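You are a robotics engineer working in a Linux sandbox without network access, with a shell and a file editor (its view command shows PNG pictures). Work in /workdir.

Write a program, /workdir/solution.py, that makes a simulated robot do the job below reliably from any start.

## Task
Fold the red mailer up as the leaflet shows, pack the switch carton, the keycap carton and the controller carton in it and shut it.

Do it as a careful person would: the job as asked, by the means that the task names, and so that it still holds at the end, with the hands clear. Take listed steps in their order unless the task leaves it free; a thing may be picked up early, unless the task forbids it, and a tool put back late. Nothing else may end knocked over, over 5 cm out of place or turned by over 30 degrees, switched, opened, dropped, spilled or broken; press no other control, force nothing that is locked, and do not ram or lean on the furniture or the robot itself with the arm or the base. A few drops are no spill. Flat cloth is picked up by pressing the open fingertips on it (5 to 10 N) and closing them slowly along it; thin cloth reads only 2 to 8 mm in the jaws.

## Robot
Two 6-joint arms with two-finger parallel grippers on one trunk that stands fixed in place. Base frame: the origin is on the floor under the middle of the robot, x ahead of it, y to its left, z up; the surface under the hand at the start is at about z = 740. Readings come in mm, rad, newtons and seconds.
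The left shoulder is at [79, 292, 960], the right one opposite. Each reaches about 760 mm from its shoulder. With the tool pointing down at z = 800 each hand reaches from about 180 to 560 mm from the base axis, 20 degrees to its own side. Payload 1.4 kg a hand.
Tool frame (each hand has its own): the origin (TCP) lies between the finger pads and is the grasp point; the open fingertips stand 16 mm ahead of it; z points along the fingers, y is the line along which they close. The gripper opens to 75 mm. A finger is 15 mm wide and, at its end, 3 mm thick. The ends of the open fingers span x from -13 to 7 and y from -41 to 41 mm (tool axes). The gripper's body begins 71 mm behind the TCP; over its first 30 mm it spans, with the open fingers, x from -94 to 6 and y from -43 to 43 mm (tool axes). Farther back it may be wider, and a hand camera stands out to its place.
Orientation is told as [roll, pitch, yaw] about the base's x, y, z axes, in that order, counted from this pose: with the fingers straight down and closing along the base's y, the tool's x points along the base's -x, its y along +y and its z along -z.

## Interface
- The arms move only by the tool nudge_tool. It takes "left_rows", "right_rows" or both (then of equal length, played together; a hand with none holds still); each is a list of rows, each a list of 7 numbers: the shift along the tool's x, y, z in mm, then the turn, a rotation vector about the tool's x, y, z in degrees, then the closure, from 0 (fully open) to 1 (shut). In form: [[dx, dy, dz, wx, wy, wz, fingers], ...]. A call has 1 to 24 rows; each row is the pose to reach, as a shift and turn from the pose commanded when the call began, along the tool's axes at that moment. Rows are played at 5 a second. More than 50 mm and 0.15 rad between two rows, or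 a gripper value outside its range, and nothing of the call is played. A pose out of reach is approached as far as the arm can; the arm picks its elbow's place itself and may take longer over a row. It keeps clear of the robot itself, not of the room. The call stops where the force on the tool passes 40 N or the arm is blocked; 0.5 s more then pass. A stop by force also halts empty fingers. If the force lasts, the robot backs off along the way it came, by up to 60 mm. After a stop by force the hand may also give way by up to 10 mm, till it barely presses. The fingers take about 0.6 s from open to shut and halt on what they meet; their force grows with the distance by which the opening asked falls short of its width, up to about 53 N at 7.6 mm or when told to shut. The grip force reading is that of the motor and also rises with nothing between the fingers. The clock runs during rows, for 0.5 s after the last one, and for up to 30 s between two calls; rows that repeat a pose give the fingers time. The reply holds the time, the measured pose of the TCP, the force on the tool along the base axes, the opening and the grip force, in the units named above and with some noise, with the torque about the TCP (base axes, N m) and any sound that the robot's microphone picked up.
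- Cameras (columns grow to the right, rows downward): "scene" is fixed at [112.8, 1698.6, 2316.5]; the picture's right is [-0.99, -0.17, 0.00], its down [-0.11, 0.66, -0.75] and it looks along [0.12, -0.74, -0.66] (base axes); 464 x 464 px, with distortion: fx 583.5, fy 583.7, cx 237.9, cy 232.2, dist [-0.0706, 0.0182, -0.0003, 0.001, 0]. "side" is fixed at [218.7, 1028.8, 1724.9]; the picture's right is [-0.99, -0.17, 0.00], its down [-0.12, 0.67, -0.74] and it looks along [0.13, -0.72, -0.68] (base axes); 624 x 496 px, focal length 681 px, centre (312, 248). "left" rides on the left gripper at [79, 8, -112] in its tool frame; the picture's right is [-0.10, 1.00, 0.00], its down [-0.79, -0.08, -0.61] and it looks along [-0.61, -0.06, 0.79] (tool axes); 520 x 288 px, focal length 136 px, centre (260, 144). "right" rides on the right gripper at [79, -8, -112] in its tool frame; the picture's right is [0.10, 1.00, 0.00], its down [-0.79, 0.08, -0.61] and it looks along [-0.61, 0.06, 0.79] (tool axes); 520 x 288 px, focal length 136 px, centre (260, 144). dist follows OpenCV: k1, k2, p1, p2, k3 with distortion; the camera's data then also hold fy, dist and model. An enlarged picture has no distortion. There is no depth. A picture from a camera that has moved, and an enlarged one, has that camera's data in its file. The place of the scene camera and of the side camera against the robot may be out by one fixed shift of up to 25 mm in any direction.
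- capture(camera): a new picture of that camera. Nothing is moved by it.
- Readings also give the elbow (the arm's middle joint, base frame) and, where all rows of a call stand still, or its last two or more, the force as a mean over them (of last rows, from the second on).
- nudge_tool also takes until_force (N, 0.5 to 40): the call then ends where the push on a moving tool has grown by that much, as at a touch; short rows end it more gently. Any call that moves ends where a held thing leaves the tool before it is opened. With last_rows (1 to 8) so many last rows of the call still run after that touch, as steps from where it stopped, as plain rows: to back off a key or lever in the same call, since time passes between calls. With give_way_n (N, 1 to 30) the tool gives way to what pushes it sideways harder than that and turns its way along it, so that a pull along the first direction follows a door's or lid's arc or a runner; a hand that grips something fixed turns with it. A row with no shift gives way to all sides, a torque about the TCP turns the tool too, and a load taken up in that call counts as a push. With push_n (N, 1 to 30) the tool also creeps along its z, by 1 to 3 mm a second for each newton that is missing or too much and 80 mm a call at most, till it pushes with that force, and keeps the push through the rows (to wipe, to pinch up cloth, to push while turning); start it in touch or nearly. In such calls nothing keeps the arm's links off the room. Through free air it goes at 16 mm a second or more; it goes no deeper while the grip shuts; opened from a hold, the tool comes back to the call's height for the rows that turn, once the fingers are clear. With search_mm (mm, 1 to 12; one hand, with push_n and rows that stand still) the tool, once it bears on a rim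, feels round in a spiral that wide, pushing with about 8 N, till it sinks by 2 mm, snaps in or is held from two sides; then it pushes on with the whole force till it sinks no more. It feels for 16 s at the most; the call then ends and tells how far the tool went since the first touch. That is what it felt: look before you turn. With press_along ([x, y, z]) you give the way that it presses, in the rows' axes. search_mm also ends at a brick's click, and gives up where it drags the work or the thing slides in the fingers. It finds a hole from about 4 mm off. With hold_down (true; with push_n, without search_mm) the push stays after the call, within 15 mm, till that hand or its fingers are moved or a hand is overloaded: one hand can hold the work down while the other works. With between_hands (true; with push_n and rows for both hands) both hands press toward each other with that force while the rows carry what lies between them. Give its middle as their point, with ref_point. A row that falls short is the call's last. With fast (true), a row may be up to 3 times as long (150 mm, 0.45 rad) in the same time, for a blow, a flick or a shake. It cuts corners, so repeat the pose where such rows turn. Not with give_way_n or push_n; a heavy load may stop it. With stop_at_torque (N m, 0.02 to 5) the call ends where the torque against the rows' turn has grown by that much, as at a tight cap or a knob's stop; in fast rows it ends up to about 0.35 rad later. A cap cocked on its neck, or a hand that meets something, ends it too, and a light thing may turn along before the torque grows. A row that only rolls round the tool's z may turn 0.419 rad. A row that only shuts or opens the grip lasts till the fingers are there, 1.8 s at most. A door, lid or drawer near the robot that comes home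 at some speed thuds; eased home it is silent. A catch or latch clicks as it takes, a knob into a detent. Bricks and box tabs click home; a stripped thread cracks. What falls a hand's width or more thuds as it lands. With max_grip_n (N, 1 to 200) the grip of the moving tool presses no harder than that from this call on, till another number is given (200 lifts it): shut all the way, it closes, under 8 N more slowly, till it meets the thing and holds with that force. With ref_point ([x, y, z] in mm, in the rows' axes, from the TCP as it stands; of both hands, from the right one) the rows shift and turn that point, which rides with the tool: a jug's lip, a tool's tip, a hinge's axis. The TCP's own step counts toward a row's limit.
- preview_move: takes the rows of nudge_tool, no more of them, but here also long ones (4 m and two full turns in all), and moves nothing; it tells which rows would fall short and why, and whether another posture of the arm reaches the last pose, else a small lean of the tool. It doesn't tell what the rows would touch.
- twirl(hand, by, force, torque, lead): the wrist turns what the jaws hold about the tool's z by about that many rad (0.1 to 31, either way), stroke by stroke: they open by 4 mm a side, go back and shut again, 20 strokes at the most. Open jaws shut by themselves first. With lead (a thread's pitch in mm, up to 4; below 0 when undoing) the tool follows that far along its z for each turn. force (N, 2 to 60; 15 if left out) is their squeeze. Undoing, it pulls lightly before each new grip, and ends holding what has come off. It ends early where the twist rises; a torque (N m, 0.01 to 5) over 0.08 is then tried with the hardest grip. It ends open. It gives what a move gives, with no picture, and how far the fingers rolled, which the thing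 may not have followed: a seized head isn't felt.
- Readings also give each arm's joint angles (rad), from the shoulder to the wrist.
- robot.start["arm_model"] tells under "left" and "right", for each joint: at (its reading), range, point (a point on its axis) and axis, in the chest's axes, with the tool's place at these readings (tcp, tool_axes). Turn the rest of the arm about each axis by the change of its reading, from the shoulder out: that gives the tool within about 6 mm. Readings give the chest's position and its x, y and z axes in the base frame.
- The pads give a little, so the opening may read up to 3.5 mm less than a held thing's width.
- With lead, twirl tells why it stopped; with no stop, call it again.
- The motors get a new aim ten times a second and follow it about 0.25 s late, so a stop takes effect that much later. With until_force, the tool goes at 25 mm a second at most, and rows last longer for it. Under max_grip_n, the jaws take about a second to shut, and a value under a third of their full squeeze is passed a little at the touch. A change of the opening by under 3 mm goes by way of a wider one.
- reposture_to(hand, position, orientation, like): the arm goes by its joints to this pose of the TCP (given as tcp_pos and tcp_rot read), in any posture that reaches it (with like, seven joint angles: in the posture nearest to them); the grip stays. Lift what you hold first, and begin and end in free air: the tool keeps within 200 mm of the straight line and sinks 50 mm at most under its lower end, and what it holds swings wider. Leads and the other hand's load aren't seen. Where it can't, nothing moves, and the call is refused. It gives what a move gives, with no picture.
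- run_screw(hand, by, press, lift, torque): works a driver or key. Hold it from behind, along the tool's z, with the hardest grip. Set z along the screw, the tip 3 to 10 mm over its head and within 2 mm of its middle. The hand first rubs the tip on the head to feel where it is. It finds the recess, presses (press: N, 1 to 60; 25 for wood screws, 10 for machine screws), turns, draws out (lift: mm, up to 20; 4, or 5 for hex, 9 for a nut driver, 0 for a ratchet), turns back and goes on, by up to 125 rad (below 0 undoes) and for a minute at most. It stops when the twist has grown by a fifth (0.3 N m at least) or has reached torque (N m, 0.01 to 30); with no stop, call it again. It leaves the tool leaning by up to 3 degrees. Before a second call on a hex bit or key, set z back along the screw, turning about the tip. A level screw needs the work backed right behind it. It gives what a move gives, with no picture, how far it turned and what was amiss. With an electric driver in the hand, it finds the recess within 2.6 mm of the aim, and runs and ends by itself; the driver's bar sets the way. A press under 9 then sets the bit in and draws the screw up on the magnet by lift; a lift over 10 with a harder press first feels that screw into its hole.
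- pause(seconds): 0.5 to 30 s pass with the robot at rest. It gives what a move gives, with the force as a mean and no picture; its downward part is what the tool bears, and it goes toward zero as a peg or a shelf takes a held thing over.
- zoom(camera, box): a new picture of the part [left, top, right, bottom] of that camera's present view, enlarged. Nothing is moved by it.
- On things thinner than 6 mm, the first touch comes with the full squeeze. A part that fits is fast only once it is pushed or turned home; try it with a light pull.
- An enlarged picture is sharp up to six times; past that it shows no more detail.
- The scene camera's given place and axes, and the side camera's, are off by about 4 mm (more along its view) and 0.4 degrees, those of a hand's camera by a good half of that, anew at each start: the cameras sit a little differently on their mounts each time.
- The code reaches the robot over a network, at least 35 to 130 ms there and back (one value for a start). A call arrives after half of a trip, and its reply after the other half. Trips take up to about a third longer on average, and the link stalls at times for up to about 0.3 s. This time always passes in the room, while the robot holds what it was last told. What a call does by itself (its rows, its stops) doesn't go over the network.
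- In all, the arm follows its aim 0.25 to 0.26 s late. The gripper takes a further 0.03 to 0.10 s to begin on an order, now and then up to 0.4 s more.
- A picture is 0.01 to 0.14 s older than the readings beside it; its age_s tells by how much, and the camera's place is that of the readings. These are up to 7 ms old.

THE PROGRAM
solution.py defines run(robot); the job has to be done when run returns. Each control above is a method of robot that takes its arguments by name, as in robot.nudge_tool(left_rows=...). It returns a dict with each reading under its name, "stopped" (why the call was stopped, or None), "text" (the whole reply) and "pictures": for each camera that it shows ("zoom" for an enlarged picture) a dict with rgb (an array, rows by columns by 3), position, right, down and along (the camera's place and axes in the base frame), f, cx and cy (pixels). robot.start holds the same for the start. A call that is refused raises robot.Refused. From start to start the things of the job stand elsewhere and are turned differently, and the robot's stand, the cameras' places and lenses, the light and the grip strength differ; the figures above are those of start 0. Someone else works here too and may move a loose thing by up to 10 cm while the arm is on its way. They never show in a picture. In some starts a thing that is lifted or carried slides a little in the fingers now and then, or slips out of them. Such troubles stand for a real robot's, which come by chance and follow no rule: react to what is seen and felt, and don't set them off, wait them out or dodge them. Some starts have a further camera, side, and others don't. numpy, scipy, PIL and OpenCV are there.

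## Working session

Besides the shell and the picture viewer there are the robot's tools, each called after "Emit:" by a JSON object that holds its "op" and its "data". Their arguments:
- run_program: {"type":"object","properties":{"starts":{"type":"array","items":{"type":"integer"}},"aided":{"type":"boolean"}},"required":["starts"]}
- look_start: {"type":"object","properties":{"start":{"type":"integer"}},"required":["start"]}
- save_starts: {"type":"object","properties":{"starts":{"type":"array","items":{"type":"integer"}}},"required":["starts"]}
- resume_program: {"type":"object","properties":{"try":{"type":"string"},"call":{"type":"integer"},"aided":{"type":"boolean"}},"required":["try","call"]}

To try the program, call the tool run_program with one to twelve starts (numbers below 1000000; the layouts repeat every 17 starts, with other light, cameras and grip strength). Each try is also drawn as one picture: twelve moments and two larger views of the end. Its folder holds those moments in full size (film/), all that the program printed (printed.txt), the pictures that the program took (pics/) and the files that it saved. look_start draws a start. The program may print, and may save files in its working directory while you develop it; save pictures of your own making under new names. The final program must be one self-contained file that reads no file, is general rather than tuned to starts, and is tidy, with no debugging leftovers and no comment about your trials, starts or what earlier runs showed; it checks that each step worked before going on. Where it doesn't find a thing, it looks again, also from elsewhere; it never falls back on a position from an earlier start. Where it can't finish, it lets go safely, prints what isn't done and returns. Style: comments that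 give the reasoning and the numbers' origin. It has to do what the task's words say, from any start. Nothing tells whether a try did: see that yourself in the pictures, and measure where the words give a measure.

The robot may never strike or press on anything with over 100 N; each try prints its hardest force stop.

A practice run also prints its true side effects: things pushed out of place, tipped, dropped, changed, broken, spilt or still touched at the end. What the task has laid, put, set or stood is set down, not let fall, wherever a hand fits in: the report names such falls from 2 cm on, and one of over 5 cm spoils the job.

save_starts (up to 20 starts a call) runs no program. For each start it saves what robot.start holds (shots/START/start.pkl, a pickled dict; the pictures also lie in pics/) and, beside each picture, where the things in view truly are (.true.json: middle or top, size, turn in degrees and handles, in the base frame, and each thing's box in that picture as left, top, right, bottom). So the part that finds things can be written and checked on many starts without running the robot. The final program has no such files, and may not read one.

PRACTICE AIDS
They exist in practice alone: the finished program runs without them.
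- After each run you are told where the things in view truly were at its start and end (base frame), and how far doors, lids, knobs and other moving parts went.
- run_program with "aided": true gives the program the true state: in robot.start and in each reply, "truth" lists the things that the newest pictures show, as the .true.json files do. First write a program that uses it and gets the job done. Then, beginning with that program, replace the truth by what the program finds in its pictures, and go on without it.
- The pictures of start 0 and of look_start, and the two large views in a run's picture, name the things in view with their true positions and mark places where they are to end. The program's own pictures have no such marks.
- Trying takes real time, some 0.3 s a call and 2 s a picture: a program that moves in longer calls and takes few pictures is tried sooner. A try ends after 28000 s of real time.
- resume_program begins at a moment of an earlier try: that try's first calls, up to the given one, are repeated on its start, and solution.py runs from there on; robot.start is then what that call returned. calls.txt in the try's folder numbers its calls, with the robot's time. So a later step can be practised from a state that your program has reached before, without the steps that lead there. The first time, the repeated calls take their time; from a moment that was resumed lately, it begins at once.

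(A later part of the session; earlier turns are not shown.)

View /workdir/pics/m.png

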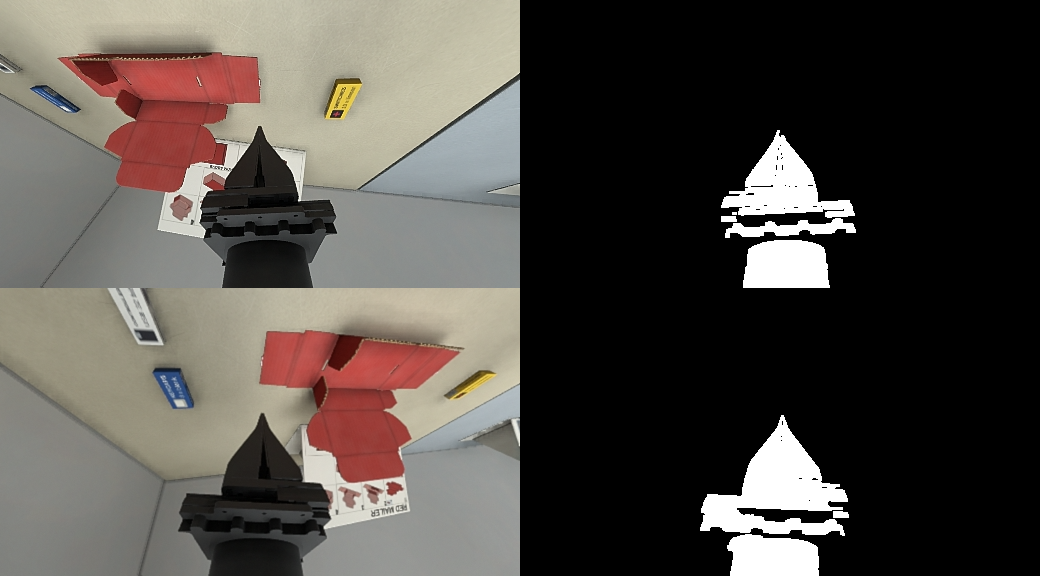

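```bash
cd /workdir; ls; wc -l src/*; cat src/a_base.py src/b_arm.py
```

```text
__pycache__
dev
ortho0.py
pics
runs
shots
solution.py
src
start0
tools
  111 src/a_base.py
  268 src/b_arm.py
   79 src/c_model.py
  165 src/d_see.py
  101 src/e_cal.py
  127 src/f_look.py
  174 src/g_cartons.py
  226 src/h_tray.py
   47 src/i_pack.py
  102 src/j_lid.py
   96 src/k_main.py
 1496 total
"""Fold the red mailer, pack the three cartons in it and shut it.

The mailer is a roll-end tray with a hinged lid. The program keeps a model of it (its place on the
table and the angle of every crease), fits that model to the pictures of the two hand cameras before
and after each step, and repeats a step whose result it does not see. The arms are soft, so every
waypoint names the force that the finger is to exert there and the command is laid beyond the
waypoint by as much as the joints give under that force.

Units are mm, N and N mm; angles are degrees, except joint angles and rotation vectors (rad).
"""
from collections import namedtuple
from contextlib import suppress
from copy import copy
from functools import partial
from itertools import product

import cv2
import numpy as np
from scipy.optimize import least_squares
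from scipy.spatial.transform import Rotation

HANDS = ('left', 'right')
OTHER = {'left': 'right', 'right': 'left'}
SIDE = {'left': -1, 'right': 1}
TABLE = 740.0
ZERO = np.zeros(3)


class Trouble(Exception):
    """A move or a step did not go as planned."""


# ---------------------------------------------------------------------------------------- geometry

def sin(degrees):
    return np.sin(np.radians(degrees))


def cos(degrees):
    return np.cos(np.radians(degrees))


def unit(v):
    return np.asarray(v, float) / np.linalg.norm(v)


def rotation(vector):
    return cv2.Rodrigues(np.asarray(vector, float))[0]


def rotation_vector(R):
    return Rotation.from_matrix(R).as_rotvec()


def rx(degrees):
    return rotation([np.radians(degrees), 0, 0])


def ry(degrees):
    return rotation([0, np.radians(degrees), 0])


def rz(degrees):
    return rotation([0, 0, np.radians(degrees)])


def pose(place=ZERO, R=np.eye(3)):
    T = np.eye(4)
    T[:3, :3], T[:3, 3] = R, place
    return T


def inv(T):
    return pose(-T[:3, :3].T @ T[:3, 3], T[:3, :3].T)


def apply(T, points):
    return np.asarray(points, float) @ T[:3, :3].T + T[:3, 3]


def about(point, R):
    """The turn R about an axis through a point."""
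    return pose(point - R @ point, R)


def twist(x):
    return pose(x[:3], rotation(x[3:]))


def difference(A, B):
    """Shift and rotation vector that lead from pose B to pose A."""
    return np.r_[A[:3, 3] - B[:3, 3], rotation_vector(A[:3, :3] @ B[:3, :3].T)]


def blend(A, B, share):
    step = share * difference(B, A)
    return pose(A[:3, 3] + step[:3], rotation(step[3:]) @ A[:3, :3])


def on_table(x, y, yaw):
    return pose([x, y, TABLE], rz(yaw))


def yaw_of(T):
    return np.degrees(np.arctan2(T[1, 0], T[0, 0]))


def wrapped(degrees):
    return (degrees + 180) % 360 - 180


# -------------------------------------------------------------------------------------------- arms

TOOL_DOWN = np.diag([-1.0, 1.0, -1.0])      # the attitude from which the readings count
TIP = np.array([1.0, 0.0, 16.0])            # middle of the shut fingers' flat end, tool frame
FULL_GAP = 75.0
JOINTS = [0, 1, 3, 4, 5, 6]                 # the third joint of the readings never moves
# Measured on the arms: how far friction leaves each joint behind its command (rad), and the
# joints' spring rates (N m per rad).
STICK = np.array([0.003, 0.0065, 0.005, 0.004, 0.004, 0.004])
SPRING = np.array([80.0, 80.0, 80.0, 10.0, 10.0, 10.0])
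# An arm's errors, as their usual value and spread: for each joint an offset, a bend per N m of
# weight and a backlash; then the tool's pose on the wrist and the arm's pose on the trunk.
ERROR_MEAN = np.r_[np.zeros(6), 0, 0.001, 0, 0.006, 0.006, 0, 0, 0, 0, [0.001] * 3, np.zeros(12)]
ERROR_SPREAD = np.r_[np.radians([0.5, 0.7, 0.7, 1.4, 1.4, 1.4]), 0.0005, 0.001, 0.001, 0.004, 0.004, 0.003,
                     [0.001] * 6, [0.7] * 3, np.radians([0.25] * 3), [2.0] * 3, np.radians([0.7, 0.7, 0.2])]
BACKLASH_TORQUE = np.array([1, 1, 1, 0.05, 0.03, 0.01])     # N m that take a joint's play up


def read_pose(reply, hand):
    return pose(reply[hand + '_tcp_pos'], Rotation.from_euler('xyz', reply[hand + '_tcp_rot']).as_matrix() @ TOOL_DOWN)


def camera_pose(picture):
    axes = np.c_[picture['right'], picture['down'], picture['along']]
    return pose(picture['position'], Rotation.from_matrix(axes).as_matrix())


class Chain:
    """The joints of one arm as robot.start describes them."""

    def __init__(self, model, chest):
        self.at = np.array(model['at'])[JOINTS]
        self.low, self.high = np.array(model['range'])[JOINTS].T
        self.points = np.array(model['point'])[JOINTS] + chest
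        self.axes = np.array([unit(a) for a in np.array(model['axis'])[JOINTS]])
        self.tool = pose(model['tcp'] + chest, Rotation.from_matrix(np.transpose(model['tool_axes'])).as_matrix())

    def forward(self, q):
        """The tool's pose, its Jacobian and the places of the joints."""
        R, shift, places, axes = np.eye(3), ZERO, np.zeros((6, 3)), np.zeros((6, 3))
        for i in range(6):
            places[i], axes[i] = R @ self.points[i] + shift, R @ self.axes[i]
            R = R @ rotation(self.axes[i] * (q[i] - self.at[i]))
            shift = places[i] - R @ self.points[i]
        T = pose(shift, R) @ self.tool
        return T, np.r_[np.cross(axes, T[:3, 3] - places).T, axes.T], places

    def inverse(self, T, q):
        """The joint angles near q for a tool pose, and by how much they miss it (1 rad as 200 mm)."""
        weight = np.array([1, 1, 1, 200, 200, 200.0])
        for _ in range(40):
            reached, J, _ = self.forward(q)
            miss, J = difference(T, reached) * weight, J * weight[:, None]
            if np.linalg.norm(miss) < 0.05:
                break
            step = np.linalg.solve(J.T @ J + 25 * np.eye(6), J.T @ miss)
            q = np.clip(q + step * min(1, 0.4 / np.abs(step).max()), self.low, self.high)
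        return q, np.linalg.norm(miss)


class Arm:
    """Where a soft arm truly is for its readings, and what to command to bring it somewhere."""

    def __init__(self, hand, start):
        self.chain = Chain(start['arm_model'][hand], np.array(start['chest position']))
        self.errors = ERROR_MEAN
        self.q = self.chain.at
        self.camera = inv(read_pose(start, hand)) @ camera_pose(start['pictures'][hand])
        self.gap = FULL_GAP
        self.settle(read_pose(start, hand))

    def settle(self, command):
        """Take the present pose as the aim, as the robot does after a stop."""
        self.command, self.aim, self.load = command, self.true_pose(), np.zeros(6)
        self.q_aim, self.trailing = self.q, np.zeros(6)

    def weight_torque(self, q):
        """N m on each joint, for upper arm, forearm, wrist and gripper of 1.5, 1, 0.8 and 0.9 kg."""
        T, J, at = self.chain.forward(q)
        links = ((1, 1.5, (at[1] + at[2]) / 2), (2, 1.0, (at[2] + at[3]) / 2),
                 (3, 0.8, at[4]), (5, 0.9, (2 * at[5] + T[:3, 3]) / 3))
        return np.array([sum(kg * np.cross(middle - at[i], [0, 0, -0.00981]) @ J[3:, i]
                             for joint, kg, middle in links if joint >= i) for i in range(6)])

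    @staticmethod
    def bend(errors, torque):
        return errors[:6] + errors[6:12] * torque + errors[12:18] * np.tanh(torque / BACKLASH_TORQUE)

    def mount(self, errors):
        return pose(self.chain.points[0]) @ twist(errors[24:]) @ pose(-self.chain.points[0])

    def pose_with(self, errors, q, torque):
        return self.mount(errors) @ self.chain.forward(q + self.bend(errors, torque))[0] @ twist(errors[18:24])

    def true_pose(self, q=None):
        q = self.q if q is None else q
        return self.pose_with(self.errors, q, self.weight_torque(q))

    def tip(self):
        return apply(self.true_pose(), TIP)

    def readings_for(self, T, near):
        wanted = inv(self.mount(self.errors)) @ T @ inv(twist(self.errors[18:24]))
        q, miss = self.chain.inverse(wanted, near + self.errors[:6])
        return q - self.bend(self.errors, self.weight_torque(q)), miss

    def plan(self, T, load):
        """The command that brings the tool truly to T while it exerts a force and a moment at TIP."""
        q, miss = self.readings_for(T, self.q_aim)
        if miss > 2:
            raise Trouble('a pose is out of reach')
        tool, J, _ = self.chain.forward(q)
        at_tip = np.r_[J[:3] + np.cross(J[3:].T, tool[:3, :3] @ TIP).T, J[3:]]
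        self.trailing = np.clip(self.trailing + (q - self.q_aim) / 0.004, -1, 1)
        self.aim, self.load, self.q_aim = T, load, q
        self.command = self.chain.forward(q + at_tip.T @ load / 1000 / SPRING + STICK * self.trailing)[0]
        return self.command


# A waypoint: the tool's point `part` goes to `place` with the attitude `turn` and exerts `force`
# there; `gap` is the opening (None: as before) and `also` holds further pairs of force and part.
# Waypoints are written for the right hand in the mailer's frame and mirrored for the left hand.
Way = namedtuple('Way', 'place turn force part gap also', defaults=(ZERO, TIP, None, ()))
Row = namedtuple('Row', 'pose load gap')
# The frame of a mailer that lies square in front of the robot, with its origin under the trunk.
AHEAD = on_table(0, 0, -90)


def held(lean=0, pitch=0, yaw=0):
    """The right hand's attitude. All 0: fingers down, their wide back toward the lid, closing along u.

    lean tips the wrist outward, pitch tips it toward the robot, yaw turns the fingers' back inward.
    """
    return ry(lean) @ rx(pitch) @ rz(yaw) @ np.array([[0, -1, 0], [-1, 0, 0], [0, 0, -1.0]])


def shifted(way, shift, force=ZERO):
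    return way._replace(place=np.add(way.place, shift), force=force, also=())


class Rig:
    """The robot, and what is known of the things in front of it."""

    def __init__(self, robot):
        self.robot = robot
        self.arm = {hand: Arm(hand, robot.start) for hand in HANDS}
        self.box = AHEAD        # the mailer's frame
        self.fold = {}          # crease angles; those not named are flat
        self.cartons = {}       # name -> pose of each carton that is not packed yet
        self.carrying = None    # how the carton in the fingers was taken
        self.shots = []         # the pictures of the last look
        self.clicked = False
        self.read(robot.start)

    def read(self, reply):
        if 'left_tcp_pos' in reply:
            self.reply = reply
            for hand, arm in self.arm.items():
                arm.q = np.array(reply[hand + '_joint angles'])[JOINTS]
        self.clicked |= 'click' in reply['text']
        return reply

    def call(self, control, **arguments):
        try:
            return self.read(getattr(self.robot, control)(**arguments))
        except self.robot.Refused as refusal:
            raise Trouble(f'{control} was refused: {refusal}') from refusal

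    def width(self, hand):
        return self.reply[hand + '_gripper_width']

    def off_aim(self, hand):
        return self.arm[hand].tip() - apply(self.arm[hand].aim, TIP)

    def resolve(self, hand, way, frame=None):
        """A waypoint as the TCP's pose in the base frame and the force and moment at TIP."""
        frame = self.box if frame is None else frame
        M, Y = frame[:3, :3] @ np.diag([SIDE[hand], 1, 1]), np.diag([1, SIDE[hand], 1])
        R = M @ way.turn @ Y
        load = sum(np.r_[M @ force, np.cross(R @ Y @ (part - TIP), M @ force)]
                   for force, part in ((way.force, way.part), *way.also))
        return Row(pose(frame[:3, 3] + M @ way.place - R @ Y @ way.part, R), load, way.gap)

    def legs(self, hand, ways, frame=None):
        """For each waypoint the rows that lead to it: 35 mm, 0.11 rad, 3 N or 12 mm of opening a row."""
        arm = self.arm[hand]
        last, legs = Row(arm.aim, arm.load, arm.gap), []
        for way in ways:
            goal = way if isinstance(way, Row) else self.resolve(hand, way, frame)
            goal = goal._replace(gap=last.gap if goal.gap is None else goal.gap)
            step = difference(goal.pose, last.pose)
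            effort = np.linalg.norm((goal.load - last.load) * [1, 1, 0.6, 0.005, 0.005, 0.005])
            count = int(np.ceil(max(1, np.linalg.norm(step[:3]) / 35 + effort / 3,
                                    np.linalg.norm(step[3:]) / 0.11 + effort / 4, abs(goal.gap - last.gap) / 12)))
            legs.append([Row(blend(last.pose, goal.pose, s), last.load + s * (goal.load - last.load),
                             last.gap + s * (goal.gap - last.gap)) for s in np.arange(1, count + 1) / count])
            last = goal
        return legs

    def move(self, hand, *ways, **options):
        self.move_both({hand: ways}, **options)

    def mirror(self, *ways, **options):
        self.move_both({hand: ways for hand in HANDS}, **options)

    def move_both(self, ways, frame=None, in_step=False, **options):
        """Each hand follows its waypoints; in step, they pass each pair of them at the same moment."""
        legs = {hand: self.legs(hand, ways[hand], frame) for hand in ways}
        if in_step:
            counts = [max(map(len, pair)) for pair in zip(*legs.values())]
            legs = {hand: [[leg[-(-(i + 1) * len(leg) // n) - 1] for i in range(n)] for leg, n in zip(legs[hand], counts)]
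                    for hand in legs}
        self.play({hand: sum(legs[hand], []) for hand in legs}, **options)

    def swing(self, hand, way, frame=None):
        """Go through free air by the joints; near the end of the reach a straight line may leave it."""
        arm, goal = self.arm[hand], self.resolve(hand, way, frame)
        turns = arm.readings_for(goal.pose, arm.chain.at)[0] - arm.q_aim
        shares = np.linspace(0, 1, 2 + int(np.abs(turns).max() / 0.1))[1:-1]
        self.move(hand, *[goal._replace(pose=arm.true_pose(arm.q_aim + s * turns)) for s in shares], goal, goal)

    def grip(self, hands, gap, force=200, rows=4):
        """Set the opening where the hands stand; the squeeze stays limited to `force` from here on."""
        self.play({hand: [Row(self.arm[hand].aim, self.arm[hand].load, gap)] * rows for hand in hands}, max_grip_n=force)

    def play(self, paths, **options):
        """Send rows to the robot. They are all planned first, so nothing moves if one is out of reach."""
        arms = {hand: copy(self.arm[hand]) for hand in paths}
        steps = []
        for i in range(max(map(len, paths.values()))):
            rows = {hand: path[min(i, len(path) - 1)] for hand, path in paths.items()}
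            before = {hand: arm.command for hand, arm in arms.items()}
            jumps = np.array([difference(arm.plan(*rows[hand][:2]), before[hand]) for hand, arm in arms.items()])
            parts = 1 + int((np.linalg.norm(jumps.reshape(-1, 2, 3), axis=2) / [49, 0.147]).max())    # a row's limits
            steps += [{hand: (blend(before[hand], arm.command, (k + 1) / parts), rows[hand].gap)
                       for hand, arm in arms.items()} for k in range(parts)]
        for first in range(0, len(steps), 24):
            self.send(steps[first:first + 24], options)
        for hand, arm in arms.items():
            arm.q, arm.gap = self.arm[hand].q, paths[hand][-1].gap
            self.arm[hand] = arm

    def send(self, steps, options):
        arguments = {}
        for hand in steps[0]:
            moves = [(inv(self.arm[hand].command) @ step[hand][0], step[hand][1]) for step in steps]
            arguments[hand + '_rows'] = [np.r_[T[:3, 3], np.degrees(rotation_vector(T[:3, :3])),
                                               np.clip(1 - gap / FULL_GAP, 0, 1)].tolist() for T, gap in moves]
        reply = self.call('nudge_tool', **arguments, **options)
        for hand, (command, gap) in steps[-1].items():
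            self.arm[hand].command, self.arm[hand].gap = command, gap
        if reply['stopped'] or 'out of reach' in reply['text']:
            for hand, arm in self.arm.items():
                arm.settle(read_pose(reply, hand))
            raise Trouble(reply['stopped'] or 'a hand fell short of its pose')

    def wait(self, seconds):
        self.call('pause', seconds=seconds)

    def shot(self, hand, box=None):
        """A picture from a hand's camera, or an enlarged part of it."""
        if box is None:
            picture = self.call('capture', camera=hand)['pictures'][hand]
        else:
            picture = self.call('zoom', camera=hand, box=box)['pictures']['zoom']
        return Shot(picture, self.arm[hand].true_pose() @ self.arm[hand].camera)
```

```bash
cd /workdir; cat src/f_look.py src/h_tray.py
```

```text
# ------------------------------------------------------------------------- looking and common moves

# From the first of these places, beside the mailer, the fingers hide nothing of it.
LOOKOUTS = (Way((240, -20, 150), held(10, 15), gap=0), Way((200, -60, 130), held(20, 5, 35), gap=0))
WALL_TOP = (90, -20, 62)       # a firm place on a finished side wall
FINGER_END = np.array([[x, y, 16.0] for x in (-4, 6) for y in (-2.2, 2.2)])


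def lookout_frame(rig):
    return on_table(np.clip(rig.box[0, 3], 310, 450), np.clip(rig.box[1, 3], -50, 50), -90)


def scan_creases(shots, box, fold, ranges):
    """Try each of the named creases through its range and keep the angle that covers the card best."""
    fold = dict(fold)
    for name, (low, high) in 2 * list(ranges.items()):
        angles = [fold.get(name, 0), *np.arange(low, high + 1, 8.0)]
        scores = np.array([overlap(shots, box, {**fold, name: angle}) for angle in angles])
        if scores.max() > scores[0] + 30:
            fold[name] = angles[scores.argmax()]
    return fold


def fit_mailer(shots, box, fold, ranges):
    """The mailer's pose and angles near the expected ones, or else within 12 cm; and their mismatch."""
    best = np.inf, box, fold
    for span, turn in ((24, 6), (120, 32)):
        place = search_box(shots, box, fold, span, turn)
        angles = scan_creases(shots, place, fold, ranges)
        place = search_box(shots, place, angles, 9, 3)
        doubt = {name: 8 if name in ranges else 2.5 for name in PANELS if name in ranges or fold.get(name, 0) > 3}
        fit = fit_edges(shots, place, angles, doubt)
        wrong = mismatch(shots, fit.box, fit.fold)
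        if wrong < best[0]:
            best = wrong, fit.box, fit.fold
        if wrong < 0.02:
            break
    return best


def look(rig, ranges):
    """Stand back and bring the model up to date; `ranges` bounds the creases that may have changed."""
    for way in LOOKOUTS:
        rig.mirror(way, way, frame=lookout_frame(rig))
        rig.shots = [rig.shot(hand) for hand in HANDS]
        wrong, box, fold = fit_mailer(rig.shots, rig.box, rig.fold, ranges)
        if wrong < 0.05:
            rig.box, rig.fold = box, fold
            return
    raise Trouble('the mailer does not look as expected')


def withdraw(rig):
    """After a mishap: let go, back out along the fingers and go to the lookouts."""
    for hand in HANDS:
        gap = rig.width(hand) + 14 if rig.width(hand) > 1.5 else 0
        here = Row(rig.arm[hand].true_pose(), np.zeros(6), min(gap, FULL_GAP))
        for rows in ([here] * 4, [here._replace(pose=here.pose @ pose([0, 0, -70]))]):
            try:
                rig.move(hand, *rows, max_grip_n=200)
            except Trouble:
                pass        # the swing below starts from wherever the hand has got to
    for hand in HANDS:
        rig.swing(hand, LOOKOUTS[0], lookout_frame(rig))


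def own_side(rig, hand):
    """The crease angles with this hand's side named as the right one, as the waypoints have it."""
    return {name.replace(hand, 'right'): rig.fold.get(name, 0) for name in PANELS if OTHER[hand] not in name}


def on_panel(fold, name, point):
    return apply(panel_poses(fold)[name], point)


def sole(turn):
    """The lowest corner of the shut fingers."""
    return FINGER_END[(FINGER_END @ turn[2]).argmin()]


def land(place, turn, force, top=25):
    """Set the fingers down gently and press."""
    return ([Way(np.add(place, (0, 0, z)), turn, part=sole(turn), gap=0) for z in (top, 13, 7, 3.5)]
            + [Way(place, turn, (0, 0, -newtons), sole(turn)) for newtons in (min(force, 2), force)])


def pin(place, turn, force):
    """Come in from the side, over the walls, and hold the card down on the table."""
    return [Way(np.add(place, shift), turn, gap=0) for shift in ((25, -10, 105), (8, -4, 45))] + land(place, turn, force)


def unpin(place, turn):
    return [Way(place, turn, (0, 0, -2), sole(turn))] + [Way(np.add(place, shift), turn)
                                                        for shift in ((0, 0, 8), (8, -4, 45), (25, -10, 105))]


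def drag(rig, goal):
    """Slide the mailer toward a pose, by 40 degrees at most, under two fingertips.

    Rubber holds on card better (0.75) than card on the table (0.5), and 8 N on each outweigh the card.
    """
    start = rig.box
    goal = blend(start, goal, 1 / max(1, np.ceil(abs(wrapped(yaw_of(goal) - yaw_of(start))) / 40)))
    if rig.fold.get('back', 0) > 20:
        # The raised back is in the fingers' way, so they take the side flaps or the finished walls.
        grips, turn = np.eye(4), held(15, np.interp(start[0, 3], [340, 420], [0, 12]))
        touch = {hand: WALL_TOP if rig.fold.get(f'{hand} outer', 0) > 80 else (180, 0, CARD) for hand in HANDS}
    else:
        # 95 mm from its middle the blank is whole all round; midway the hands stand side by side.
        grips, turn = pose(R=rz(-90 - yaw_of(blend(start, goal, 0.5)))), held(18)
        touch = dict.fromkeys(HANDS, (95, 0, CARD))
    rig.move_both({hand: [Way(np.add(at, (20, 0, 60)), turn), *land(at, turn, 8)] for hand, at in touch.items()}, start @ grips)
    paths = {}
    for hand, at in touch.items():
        poses = [rig.resolve(hand, Way(at, turn, part=sole(turn)), blend(start, goal, s) @ grips).pose
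                 for s in np.linspace(0, 1, 13)]
        pulls = [4.2 * unit(apply(B, TIP) - apply(A, TIP) + 1e-6) for A, B in zip(poses, poses[1:])]
        paths[hand] = [Row(T, np.r_[pull[:2], -8, ZERO], 0) for T, pull in zip(poses[1:], pulls)]
        paths[hand] += paths[hand][-1:]
    rig.box = goal
    rig.play(paths)
    # The friction is known only roughly; what the hands still trail is pulled on top.
    rig.play({hand: [path[-1]._replace(pose=pose(-rig.off_aim(hand).clip(-20, 20) * [1, 1, 0]) @ path[-1].pose)] * 2
              for hand, path in paths.items()})
    rig.move_both({hand: [Way(at, turn), Way(np.add(at, (0, 0, 30)), turn)] for hand, at in touch.items()}, goal @ grips)


# ------------------------------------------------------------------------------- folding the tray
# Measured on the card: a crease yields at about 190 N mm (front and back wall), 175 (lid), 163 (tuck),
# 110 (side wall) and 95 (wing). It goes to 140 degrees at most and springs back to about half of its
# farthest angle, so walls and ears are bent all the way and then rest at a little over 80 degrees.

FRONT_CREASE = crease('front')[0]
SETTLE = 4      # seconds for which a crease is held at its farthest


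def pinching(panel, point, slant, out=0, **rest):
    """The fingers on both faces of a panel. They reach in from its side, slanted toward its crease;
    `out` draws them back along themselves."""
    return Way(apply(panel, np.add(point, (out * cos(slant), out * sin(slant), 0))),
               panel[:3, :3] @ rz(slant) @ held(90), **rest)


def lift_back(rig):
    """Raise the back wall from the table, with the lid as its lever.

    No finger fits under flat card, so the right one presses against the far edge of the lid's wing
    and takes it up by friction. That lasts to 40 degrees and leaves the lid 8 degrees up, enough to
    get under it for two further passes. The left hand holds the blank down.
    """
    def push(back, turn, along, part, lift=None, reach=196):
        place = on_panel({'back': back, 'lid': np.interp(back, [0, 14, 25], [0, 10, 9])}, 'right wing', (103, reach, CARD))
        out = unit((place - crease('back')[0]) * [0, 1, 1])
        lift = np.interp(back, [0, 14, 25], [0, 2, 1.5]) if lift is None else lift
        # The wing's edge is slanted, so a part of the push goes sideways.
        return Way(place, turn, -along * (out + [0.3 * out[1], 0, 0]) + lift * np.cross([1, 0, 0], out), part)

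    low, steep, upright = held(8, 18, -10), held(15, 10, -10), held(20)
    end, shank = np.array([6, 0, 13]), np.array([6, 0, 2])
    middle, flap = ((5, -20, CARD), held(30, 0, 90)), ((142, 15, CARD), held(35, -5))
    angle = rig.fold.get('back', 0)
    rig.move('right', Way((190, 170, 110), held(12, 15), gap=0))
    if angle < 28:
        behind = [Way((106, 215, 60), low, part=end), Way((105, 206, 9), low, part=end)]
        rig.move_both({'right': behind, 'left': pin(*middle, 18)})
        if angle < 6:
            rig.move('right', Way((105, 203, CARD), low, (0, 0, -1), end),
                     *[Way((103, 196, CARD), low, force, end) for force in ((-0.5, -2, -1), (-1.2, -4.5, -1))],
                     *[push(back, held(8, max(18, back + 14), -10), 4.5, end)
                       for back in (0, 1, *range(2, 18, 2), 18, 21, 24, 27, 31, 35, 39)],
                     shifted(push(39, held(8, 45, -10), 0, end), (5, 15, 10)), *behind)
        rig.move('right', Way((103, 196, 19), low, (-1, -3, 0), shank),
                 *[push(back, low, 4, shank) for back in (10, 14, 18, 24, 30, 38, 46)],
                 *[push(back, steep, max(0, (78 - back) / 8), shank) for back in range(54, 95, 8)],
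                 *[push(back, steep, 0, shank, 0, reach) for back, reach in ((80, 196), (65, 199), (50, 204), (27, 212))])
        angle = 35
        # The lid is about to swing over the base, so the left hand moves out to the side flap.
        rig.move('left', Way(np.add(middle[0], (0, 0, 37)), middle[1]), *land(*flap, 18, 37))
    else:
        rig.move_both({'right': [shifted(push(angle - 8, steep, 0, shank, 0, 210), (u, 0, 0)) for u in (60, 0)],
                       'left': pin(*flap, 18)})
    rig.move('right', *[push(back, steep, np.interp(back, [60, 80], [2, 0]), shank, (back - angle + 8) / 42)
                        for back in np.linspace(angle - 8, 90, 8)],
             *[push(back, upright, 0, (6, 0, 15), reach=184) for back in (100, 110, 120, 130, 140, 144)])
    rig.wait(SETTLE)
    rig.move('right', *[push(back, upright, 0, (6, 0, 15), 0, 184) for back in (130, 115, 100, 85, 70, 60)])
    rig.move_both({'right': [Way((200, 110, 140), upright), Way((200, -20, 140), upright)], 'left': unpin(*flap)})
    rig.fold.update({'back': 81, 'right wing': 8})


def start_front(rig):
    """Lift the front wall's edge off the table: hold that wall down and tip the rest up by the lid."""
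    start, lid = rig.fold['back'], rig.fold.get('lid', 0)

    def hold(tipped, back, pull=0, **rest):
        # The wing is taken a little bent, which keeps the wrist off its limit.
        panel = about(FRONT_CREASE, rx(tipped)) @ panel_poses({'back': back, 'lid': lid, 'right wing': 17})['right wing']
        return pinching(panel, (110, 170, CARD / 2), 30, force=pull * panel[:3, 1], part=ZERO, **rest)

    aside, wall = Way((230, 0, 160), held(25, 5, 60), gap=45), ((40, -72, CARD), held(35, 22, 90))
    rig.move_both({'right': [aside, *[hold(0, start, out=out) for out in (70, 45, 20, 0, 0)]],
                   'left': [Way((100, -90, 70), wall[1]), *land(*wall, 15)]})
    rig.grip(['right'], 0, 25, 2)
    # The back crease is opened meanwhile, or the lid would come over the left hand.
    rig.move('right', *[hold(tipped, np.interp(tipped, [0, 55], [start, 55]), min(3, tipped / 4.3))
                        for tipped in (5, 13, 20, 30, 40, 48, 55)])
    rig.wait(SETTLE)
    rig.move('right', hold(45, 58, 2), hold(35, 61, 1), hold(25, 63))
    rig.move('left', *unpin(*wall)[:3], Way((120, -90, 90), wall[1]))
    rig.move('right', hold(12, 64), hold(0, 65), hold(0, 65))
    rig.grip(['right'], 45, rows=2)
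    rig.move('right', hold(0, 65, out=30), hold(0, 65, out=60), aside)
    rig.fold.update(front=24, back=66)


def raise_front(rig):
    """Wedge a finger under the front wall and bend the wall inward, over the finger that holds the base."""
    start, base = rig.fold['front'], ((28, 22, CARD), held(22, 6, 90))

    def push(angle, moment=0, along=0):
        pitch = np.interp(angle, [35, 70, 95, 125], [28, 18, 20, 45])
        out, inward = rx(-angle) @ [0, -1, 0], rx(-angle) @ [0, 0, 1]
        # While the finger's face (14 degrees off its axis) is steeper than the wall, it bears on the wall's edge.
        wedge = max(0, 104 - pitch - angle)
        tip = FRONT_CREASE + [27, 0, 0] + (58 - 14 * cos(wedge)) * out - (CARD / 2 + 14 * sin(wedge)) * inward
        return Way(tip, held(43, pitch, 90), moment / (58 if wedge > 2 else 43) * inward - along * out, (1, -2.2, 16))

    rig.move_both({'right': [shifted(push(start), shift) for shift in [(50, -20, 80)] * 10 + [(8, -16, 14), (0, -9, 0)]],
                   'left': pin(*base, 24)})
    angles = [*np.arange(start, 58, 10), *[angle for angle in (65, 75, 85, 95, 105, 117, 129, 141) if angle > start]]
    rig.move_both({'right': [push(angle, min(270, 9 * (angle - start)), np.interp(angle, [25, 55, 75], [2, 1.5, 0]))
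                             for angle in angles],
                   'left': [Way(*base, (0, -3, -24), sole(base[1]))]})
    rig.wait(SETTLE)
    rig.move_both({'right': [push(130, 200), push(115, 130), push(100, 60), push(85), push(72), Way((72, -100, 110), held(30, 15, 90))],
                   'left': [Way(*base, (0, 0, -20), sole(base[1]))] * 9 + unpin(*base)})
    rig.fold['front'] = 82


def behind_lid(rig, back, force=0, out=0):
    """A finger behind the lid, next to its wing. The lid's crease gives 2.5 degrees for each newton."""
    place = on_panel({'back': back, 'lid': rig.fold.get('lid', 0) + 2.5 * force}, 'lid', (92 + out, 172, -2.5))
    return Way(place, rx(np.interp(back, [75, 110, 140], [-5, 12, 22])) @ held(62, 0, 90), rx(back) @ [0, 0, force])


def raise_back(rig):
    """Bend the back wall all the way inward once more, so that it stands."""
    start, flap = rig.fold['back'], ((142, 5, CARD), held(35))
    rig.move_both({'right': [Way((230, 20, 130), held(45, 5, 60)), behind_lid(rig, start - 6, out=65), behind_lid(rig, start - 6)],
                   'left': pin(*flap, 18)})
    rig.move('right', *[behind_lid(rig, back, 2.6 * (back - start) / (140 - start)) for back in np.linspace(start, 142, 8)])
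    rig.wait(SETTLE)
    rig.move('right', *[behind_lid(rig, back, max(0, (back - 82) / 25)) for back in (130, 115, 100, 85, 72)])
    rig.move_both({'right': [behind_lid(rig, 72, out=65), Way((230, 0, 150), held(25, 5, 50))], 'left': unpin(*flap)})
    rig.fold['back'] = 82


def fold_ears(rig, hand):
    """Turn the two ears of one side inward, each with a fingertip that goes round its crease."""
    def push(end, angle, force=0, radius=34):
        normal = np.array([sin(angle), end * cos(angle), 0])
        place = np.array([90 + radius * cos(angle), end * (53 - radius * sin(angle)), 13]) + 5 * normal
        return Way(place, held(40, np.interp(angle, [40, 120], [0, 18]) * (end > 0), -62), -force * normal)

    base, turn = ((25, 12, CARD), held(25, 17, 90)), held(40, 0, -62)
    holding = pin(*base, 19)
    for name, end in ((f'{hand} back ear', 1), (f'{hand} front ear', -1)):
        if rig.fold.get(name, 0) < 70:
            rig.move_both({hand: [Way((185, 40 * end, 90), turn), Way((160, 70 * end, 35), turn), push(end, -18, radius=38)],
                           OTHER[hand]: holding})
            holding = holding[-1:]
            rig.move(hand, *[push(end, angle, 2.2) for angle in (10, 30, 50, 70, 90, 110, 125, 141)])
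            rig.wait(SETTLE)
            rig.move(hand, push(end, 125, 1.4), push(end, 105, 0.6), push(end, 85), push(end, 60), Way((150, 25 * end, 30), turn))
            rig.fold[name] = 80
    rig.move_both({hand: [Way((185, -30, 100), turn)], OTHER[hand]: unpin(*base)})


def square_up(rig):
    """Push the front and back walls upright again: working the ears draws them outward."""
    def push(angle, moment=0):
        out, inward = rx(-angle) @ [0, -1, 0], rx(-angle) @ [0, 0, 1]
        return Way(FRONT_CREASE + [50, 0, 0] + 44 * out - CARD / 2 * inward, turn, moment / 44 * inward, (1, -2.2, 16))

    base, turn = ((34, -5, CARD), held(30, 17, 90)), held(35, 20, 90)
    rig.move_both({'right': [Way((100, -100, 90), turn), push(58)], 'left': pin(*base, 20)})
    rig.move('right', push(75, 40), push(85, 110), push(92, 130), push(92, 130), push(70), Way((120, -100, 80), turn),
             Way((230, 20, 110), held(50, 5, 80)), behind_lid(rig, 62, out=65),
             *[behind_lid(rig, *step) for step in ((62, 0), (75, 0.4), (85, 0.9), (93, 1), (93, 1), (72, 0))])
    rig.move_both({'right': [behind_lid(rig, 72, out=65), Way((230, 0, 110), held(25, 5, 50))], 'left': unpin(*base)})
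    rig.fold.update(front=82, back=82)


def roll_side(rig, hand):
    """Raise one side flap, roll it over the ears and press it down inside till its tabs click."""
    other, v, flat = OTHER[hand], -8, held(55, 26)

    def push(angle):
        out, inward = ry(-angle) @ [1, 0, 0], ry(-angle) @ [0, 0, 1]
        return Way([93, v, CARD / 2] + 44 * out - 3.5 * inward, flat, 2 * inward - 0.7 * out)

    def straddle(upper, lower, force):
        """One finger bends the inner wall, the other one keeps the outer wall up (90 N mm) against that."""
        upper, lower = (np.array([u, v, z]) for u, z in (upper, lower))
        span = upper - lower
        gap, keep = np.linalg.norm(span), max(0, (90 + np.cross(upper - [93, 0, CARD / 2], force)[1]) / lower[2])
        return Way(upper, held(np.degrees(np.arctan2(span[2], -span[0])), 26), force, (1, gap / 2, 16), gap,
                   [((-keep, 0, 0), (1, -gap / 2, 16))])

    def rolled(angle, low, lever=42):
        top = np.array([np.interp(angle, [0, 90], [93, 86]), 0, np.interp(angle, [0, 90], [66, 60])])
        out, inward = ry(-angle) @ [0, 0, 1], ry(-angle) @ [-1, 0, 0]
        return straddle((top + lever * out - np.interp(angle, [45, 150], [3.5, 1.5]) * inward)[::2], (95, low),
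                        127 / (lever + 7) * inward)

    def follow():
        """The tray slides a little under the work; the hand that holds it tells how far."""
        rig.box = pose((rig.arm[other].tip() - apply(rig.box, taken)) * [0, 1, 0]) @ rig.box

    # The other hand takes the front wall and tips the tray by 7 degrees, so a finger gets under the flap.
    wall, tipped = Way((55, -54, 38), held(30, 4, 90)), about(np.array([150, 0, 0]), ry(7))
    rig.move_both({other: [shifted(wall, (35, -8, 75))._replace(gap=34), shifted(wall, (10, -2, 28)), wall],
                   hand: [Way((255, v, 50), flat, gap=0)]})
    rig.grip([other], 0, 30)
    taken = apply(inv(rig.box), rig.arm[other].tip())
    rig.move_both({hand: [Way((245, v, 15), flat)] * 2, other: [Way(apply(tipped, wall.place) + [0, 0, 5], tipped[:3, :3] @ wall.turn)]})
    rig.move(hand, Way((195, v, 9), flat))
    rig.move_both({hand: [Way((190, v, 20), flat)],
                   other: [shifted(wall, (0, 0, 3)), shifted(wall, ZERO, (0, 0, -3)), Way((55, -53, 38), held(30, 0, 90), (0, 0, -14))]})
    follow()
    rig.move(hand, Way((180, v, 30), flat, (-0.7, 0, 0.5)), Way((155, v, 36), flat, (-1, 0, 0.3)), *map(push, (50, 65, 80, 88)))
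    follow()
    rig.move(hand, straddle((96, 102), (130, 50), (-1, 0, 0)), straddle((80, 101), (113, 48), (-1.5, 0, -0.5)),
             *[rolled(*step) for step in ((45, 42), (70, 42), (85, 42, 34))])
    follow()
    # Of the two creases at the wall's top the outer one must bend most, so the finger presses close to them.
    for step in ((90, 42, 16), (105, 42, 16), (120, 42, 16), (135, 38, 16)):
        rig.move(hand, rolled(*step))
    # The fingers end astride the double wall and squeeze it; pushed down, the tabs go into their slots.
    astride = Way((89.6, v + 6, 14), held(0, 26))
    rig.move(hand, rolled(150, 25), *[shifted(astride, (-7.6, 0, -1), (-1, 0, -down))._replace(gap=25) for down in (4, 1.5)])
    rig.move(hand, *[astride._replace(gap=0)] * 3, max_grip_n=20)
    for lean, down in ((0, 10), (-4, 20), (-8, 24), (0, 0)):
        rig.move(hand, Way(astride.place, held(lean, 26), (0, 0, -down)))
    rig.grip([hand], 26, rows=2)
    top = (89.5, -6, 62), held(10, 14, 90)
    rig.move(hand, shifted(astride, (0, -28, 66)), Way((100, -30, 105), top[1], gap=0), *land(*top, 8, 22),
             Way(*top), Way((89, -12, 80), top[1]), Way((130, -50, 110), top[1]))
    rig.move(other, wall, wall._replace(gap=30), shifted(wall, (10, -2, 28)), shifted(wall, (35, -8, 75)), max_grip_n=200)
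    rig.fold.update({f'{hand} {name}': angle for name, angle in
                     (('outer', 90), ('top', 81), ('inner', 99), ('front ear', 90), ('back ear', 90))})
```

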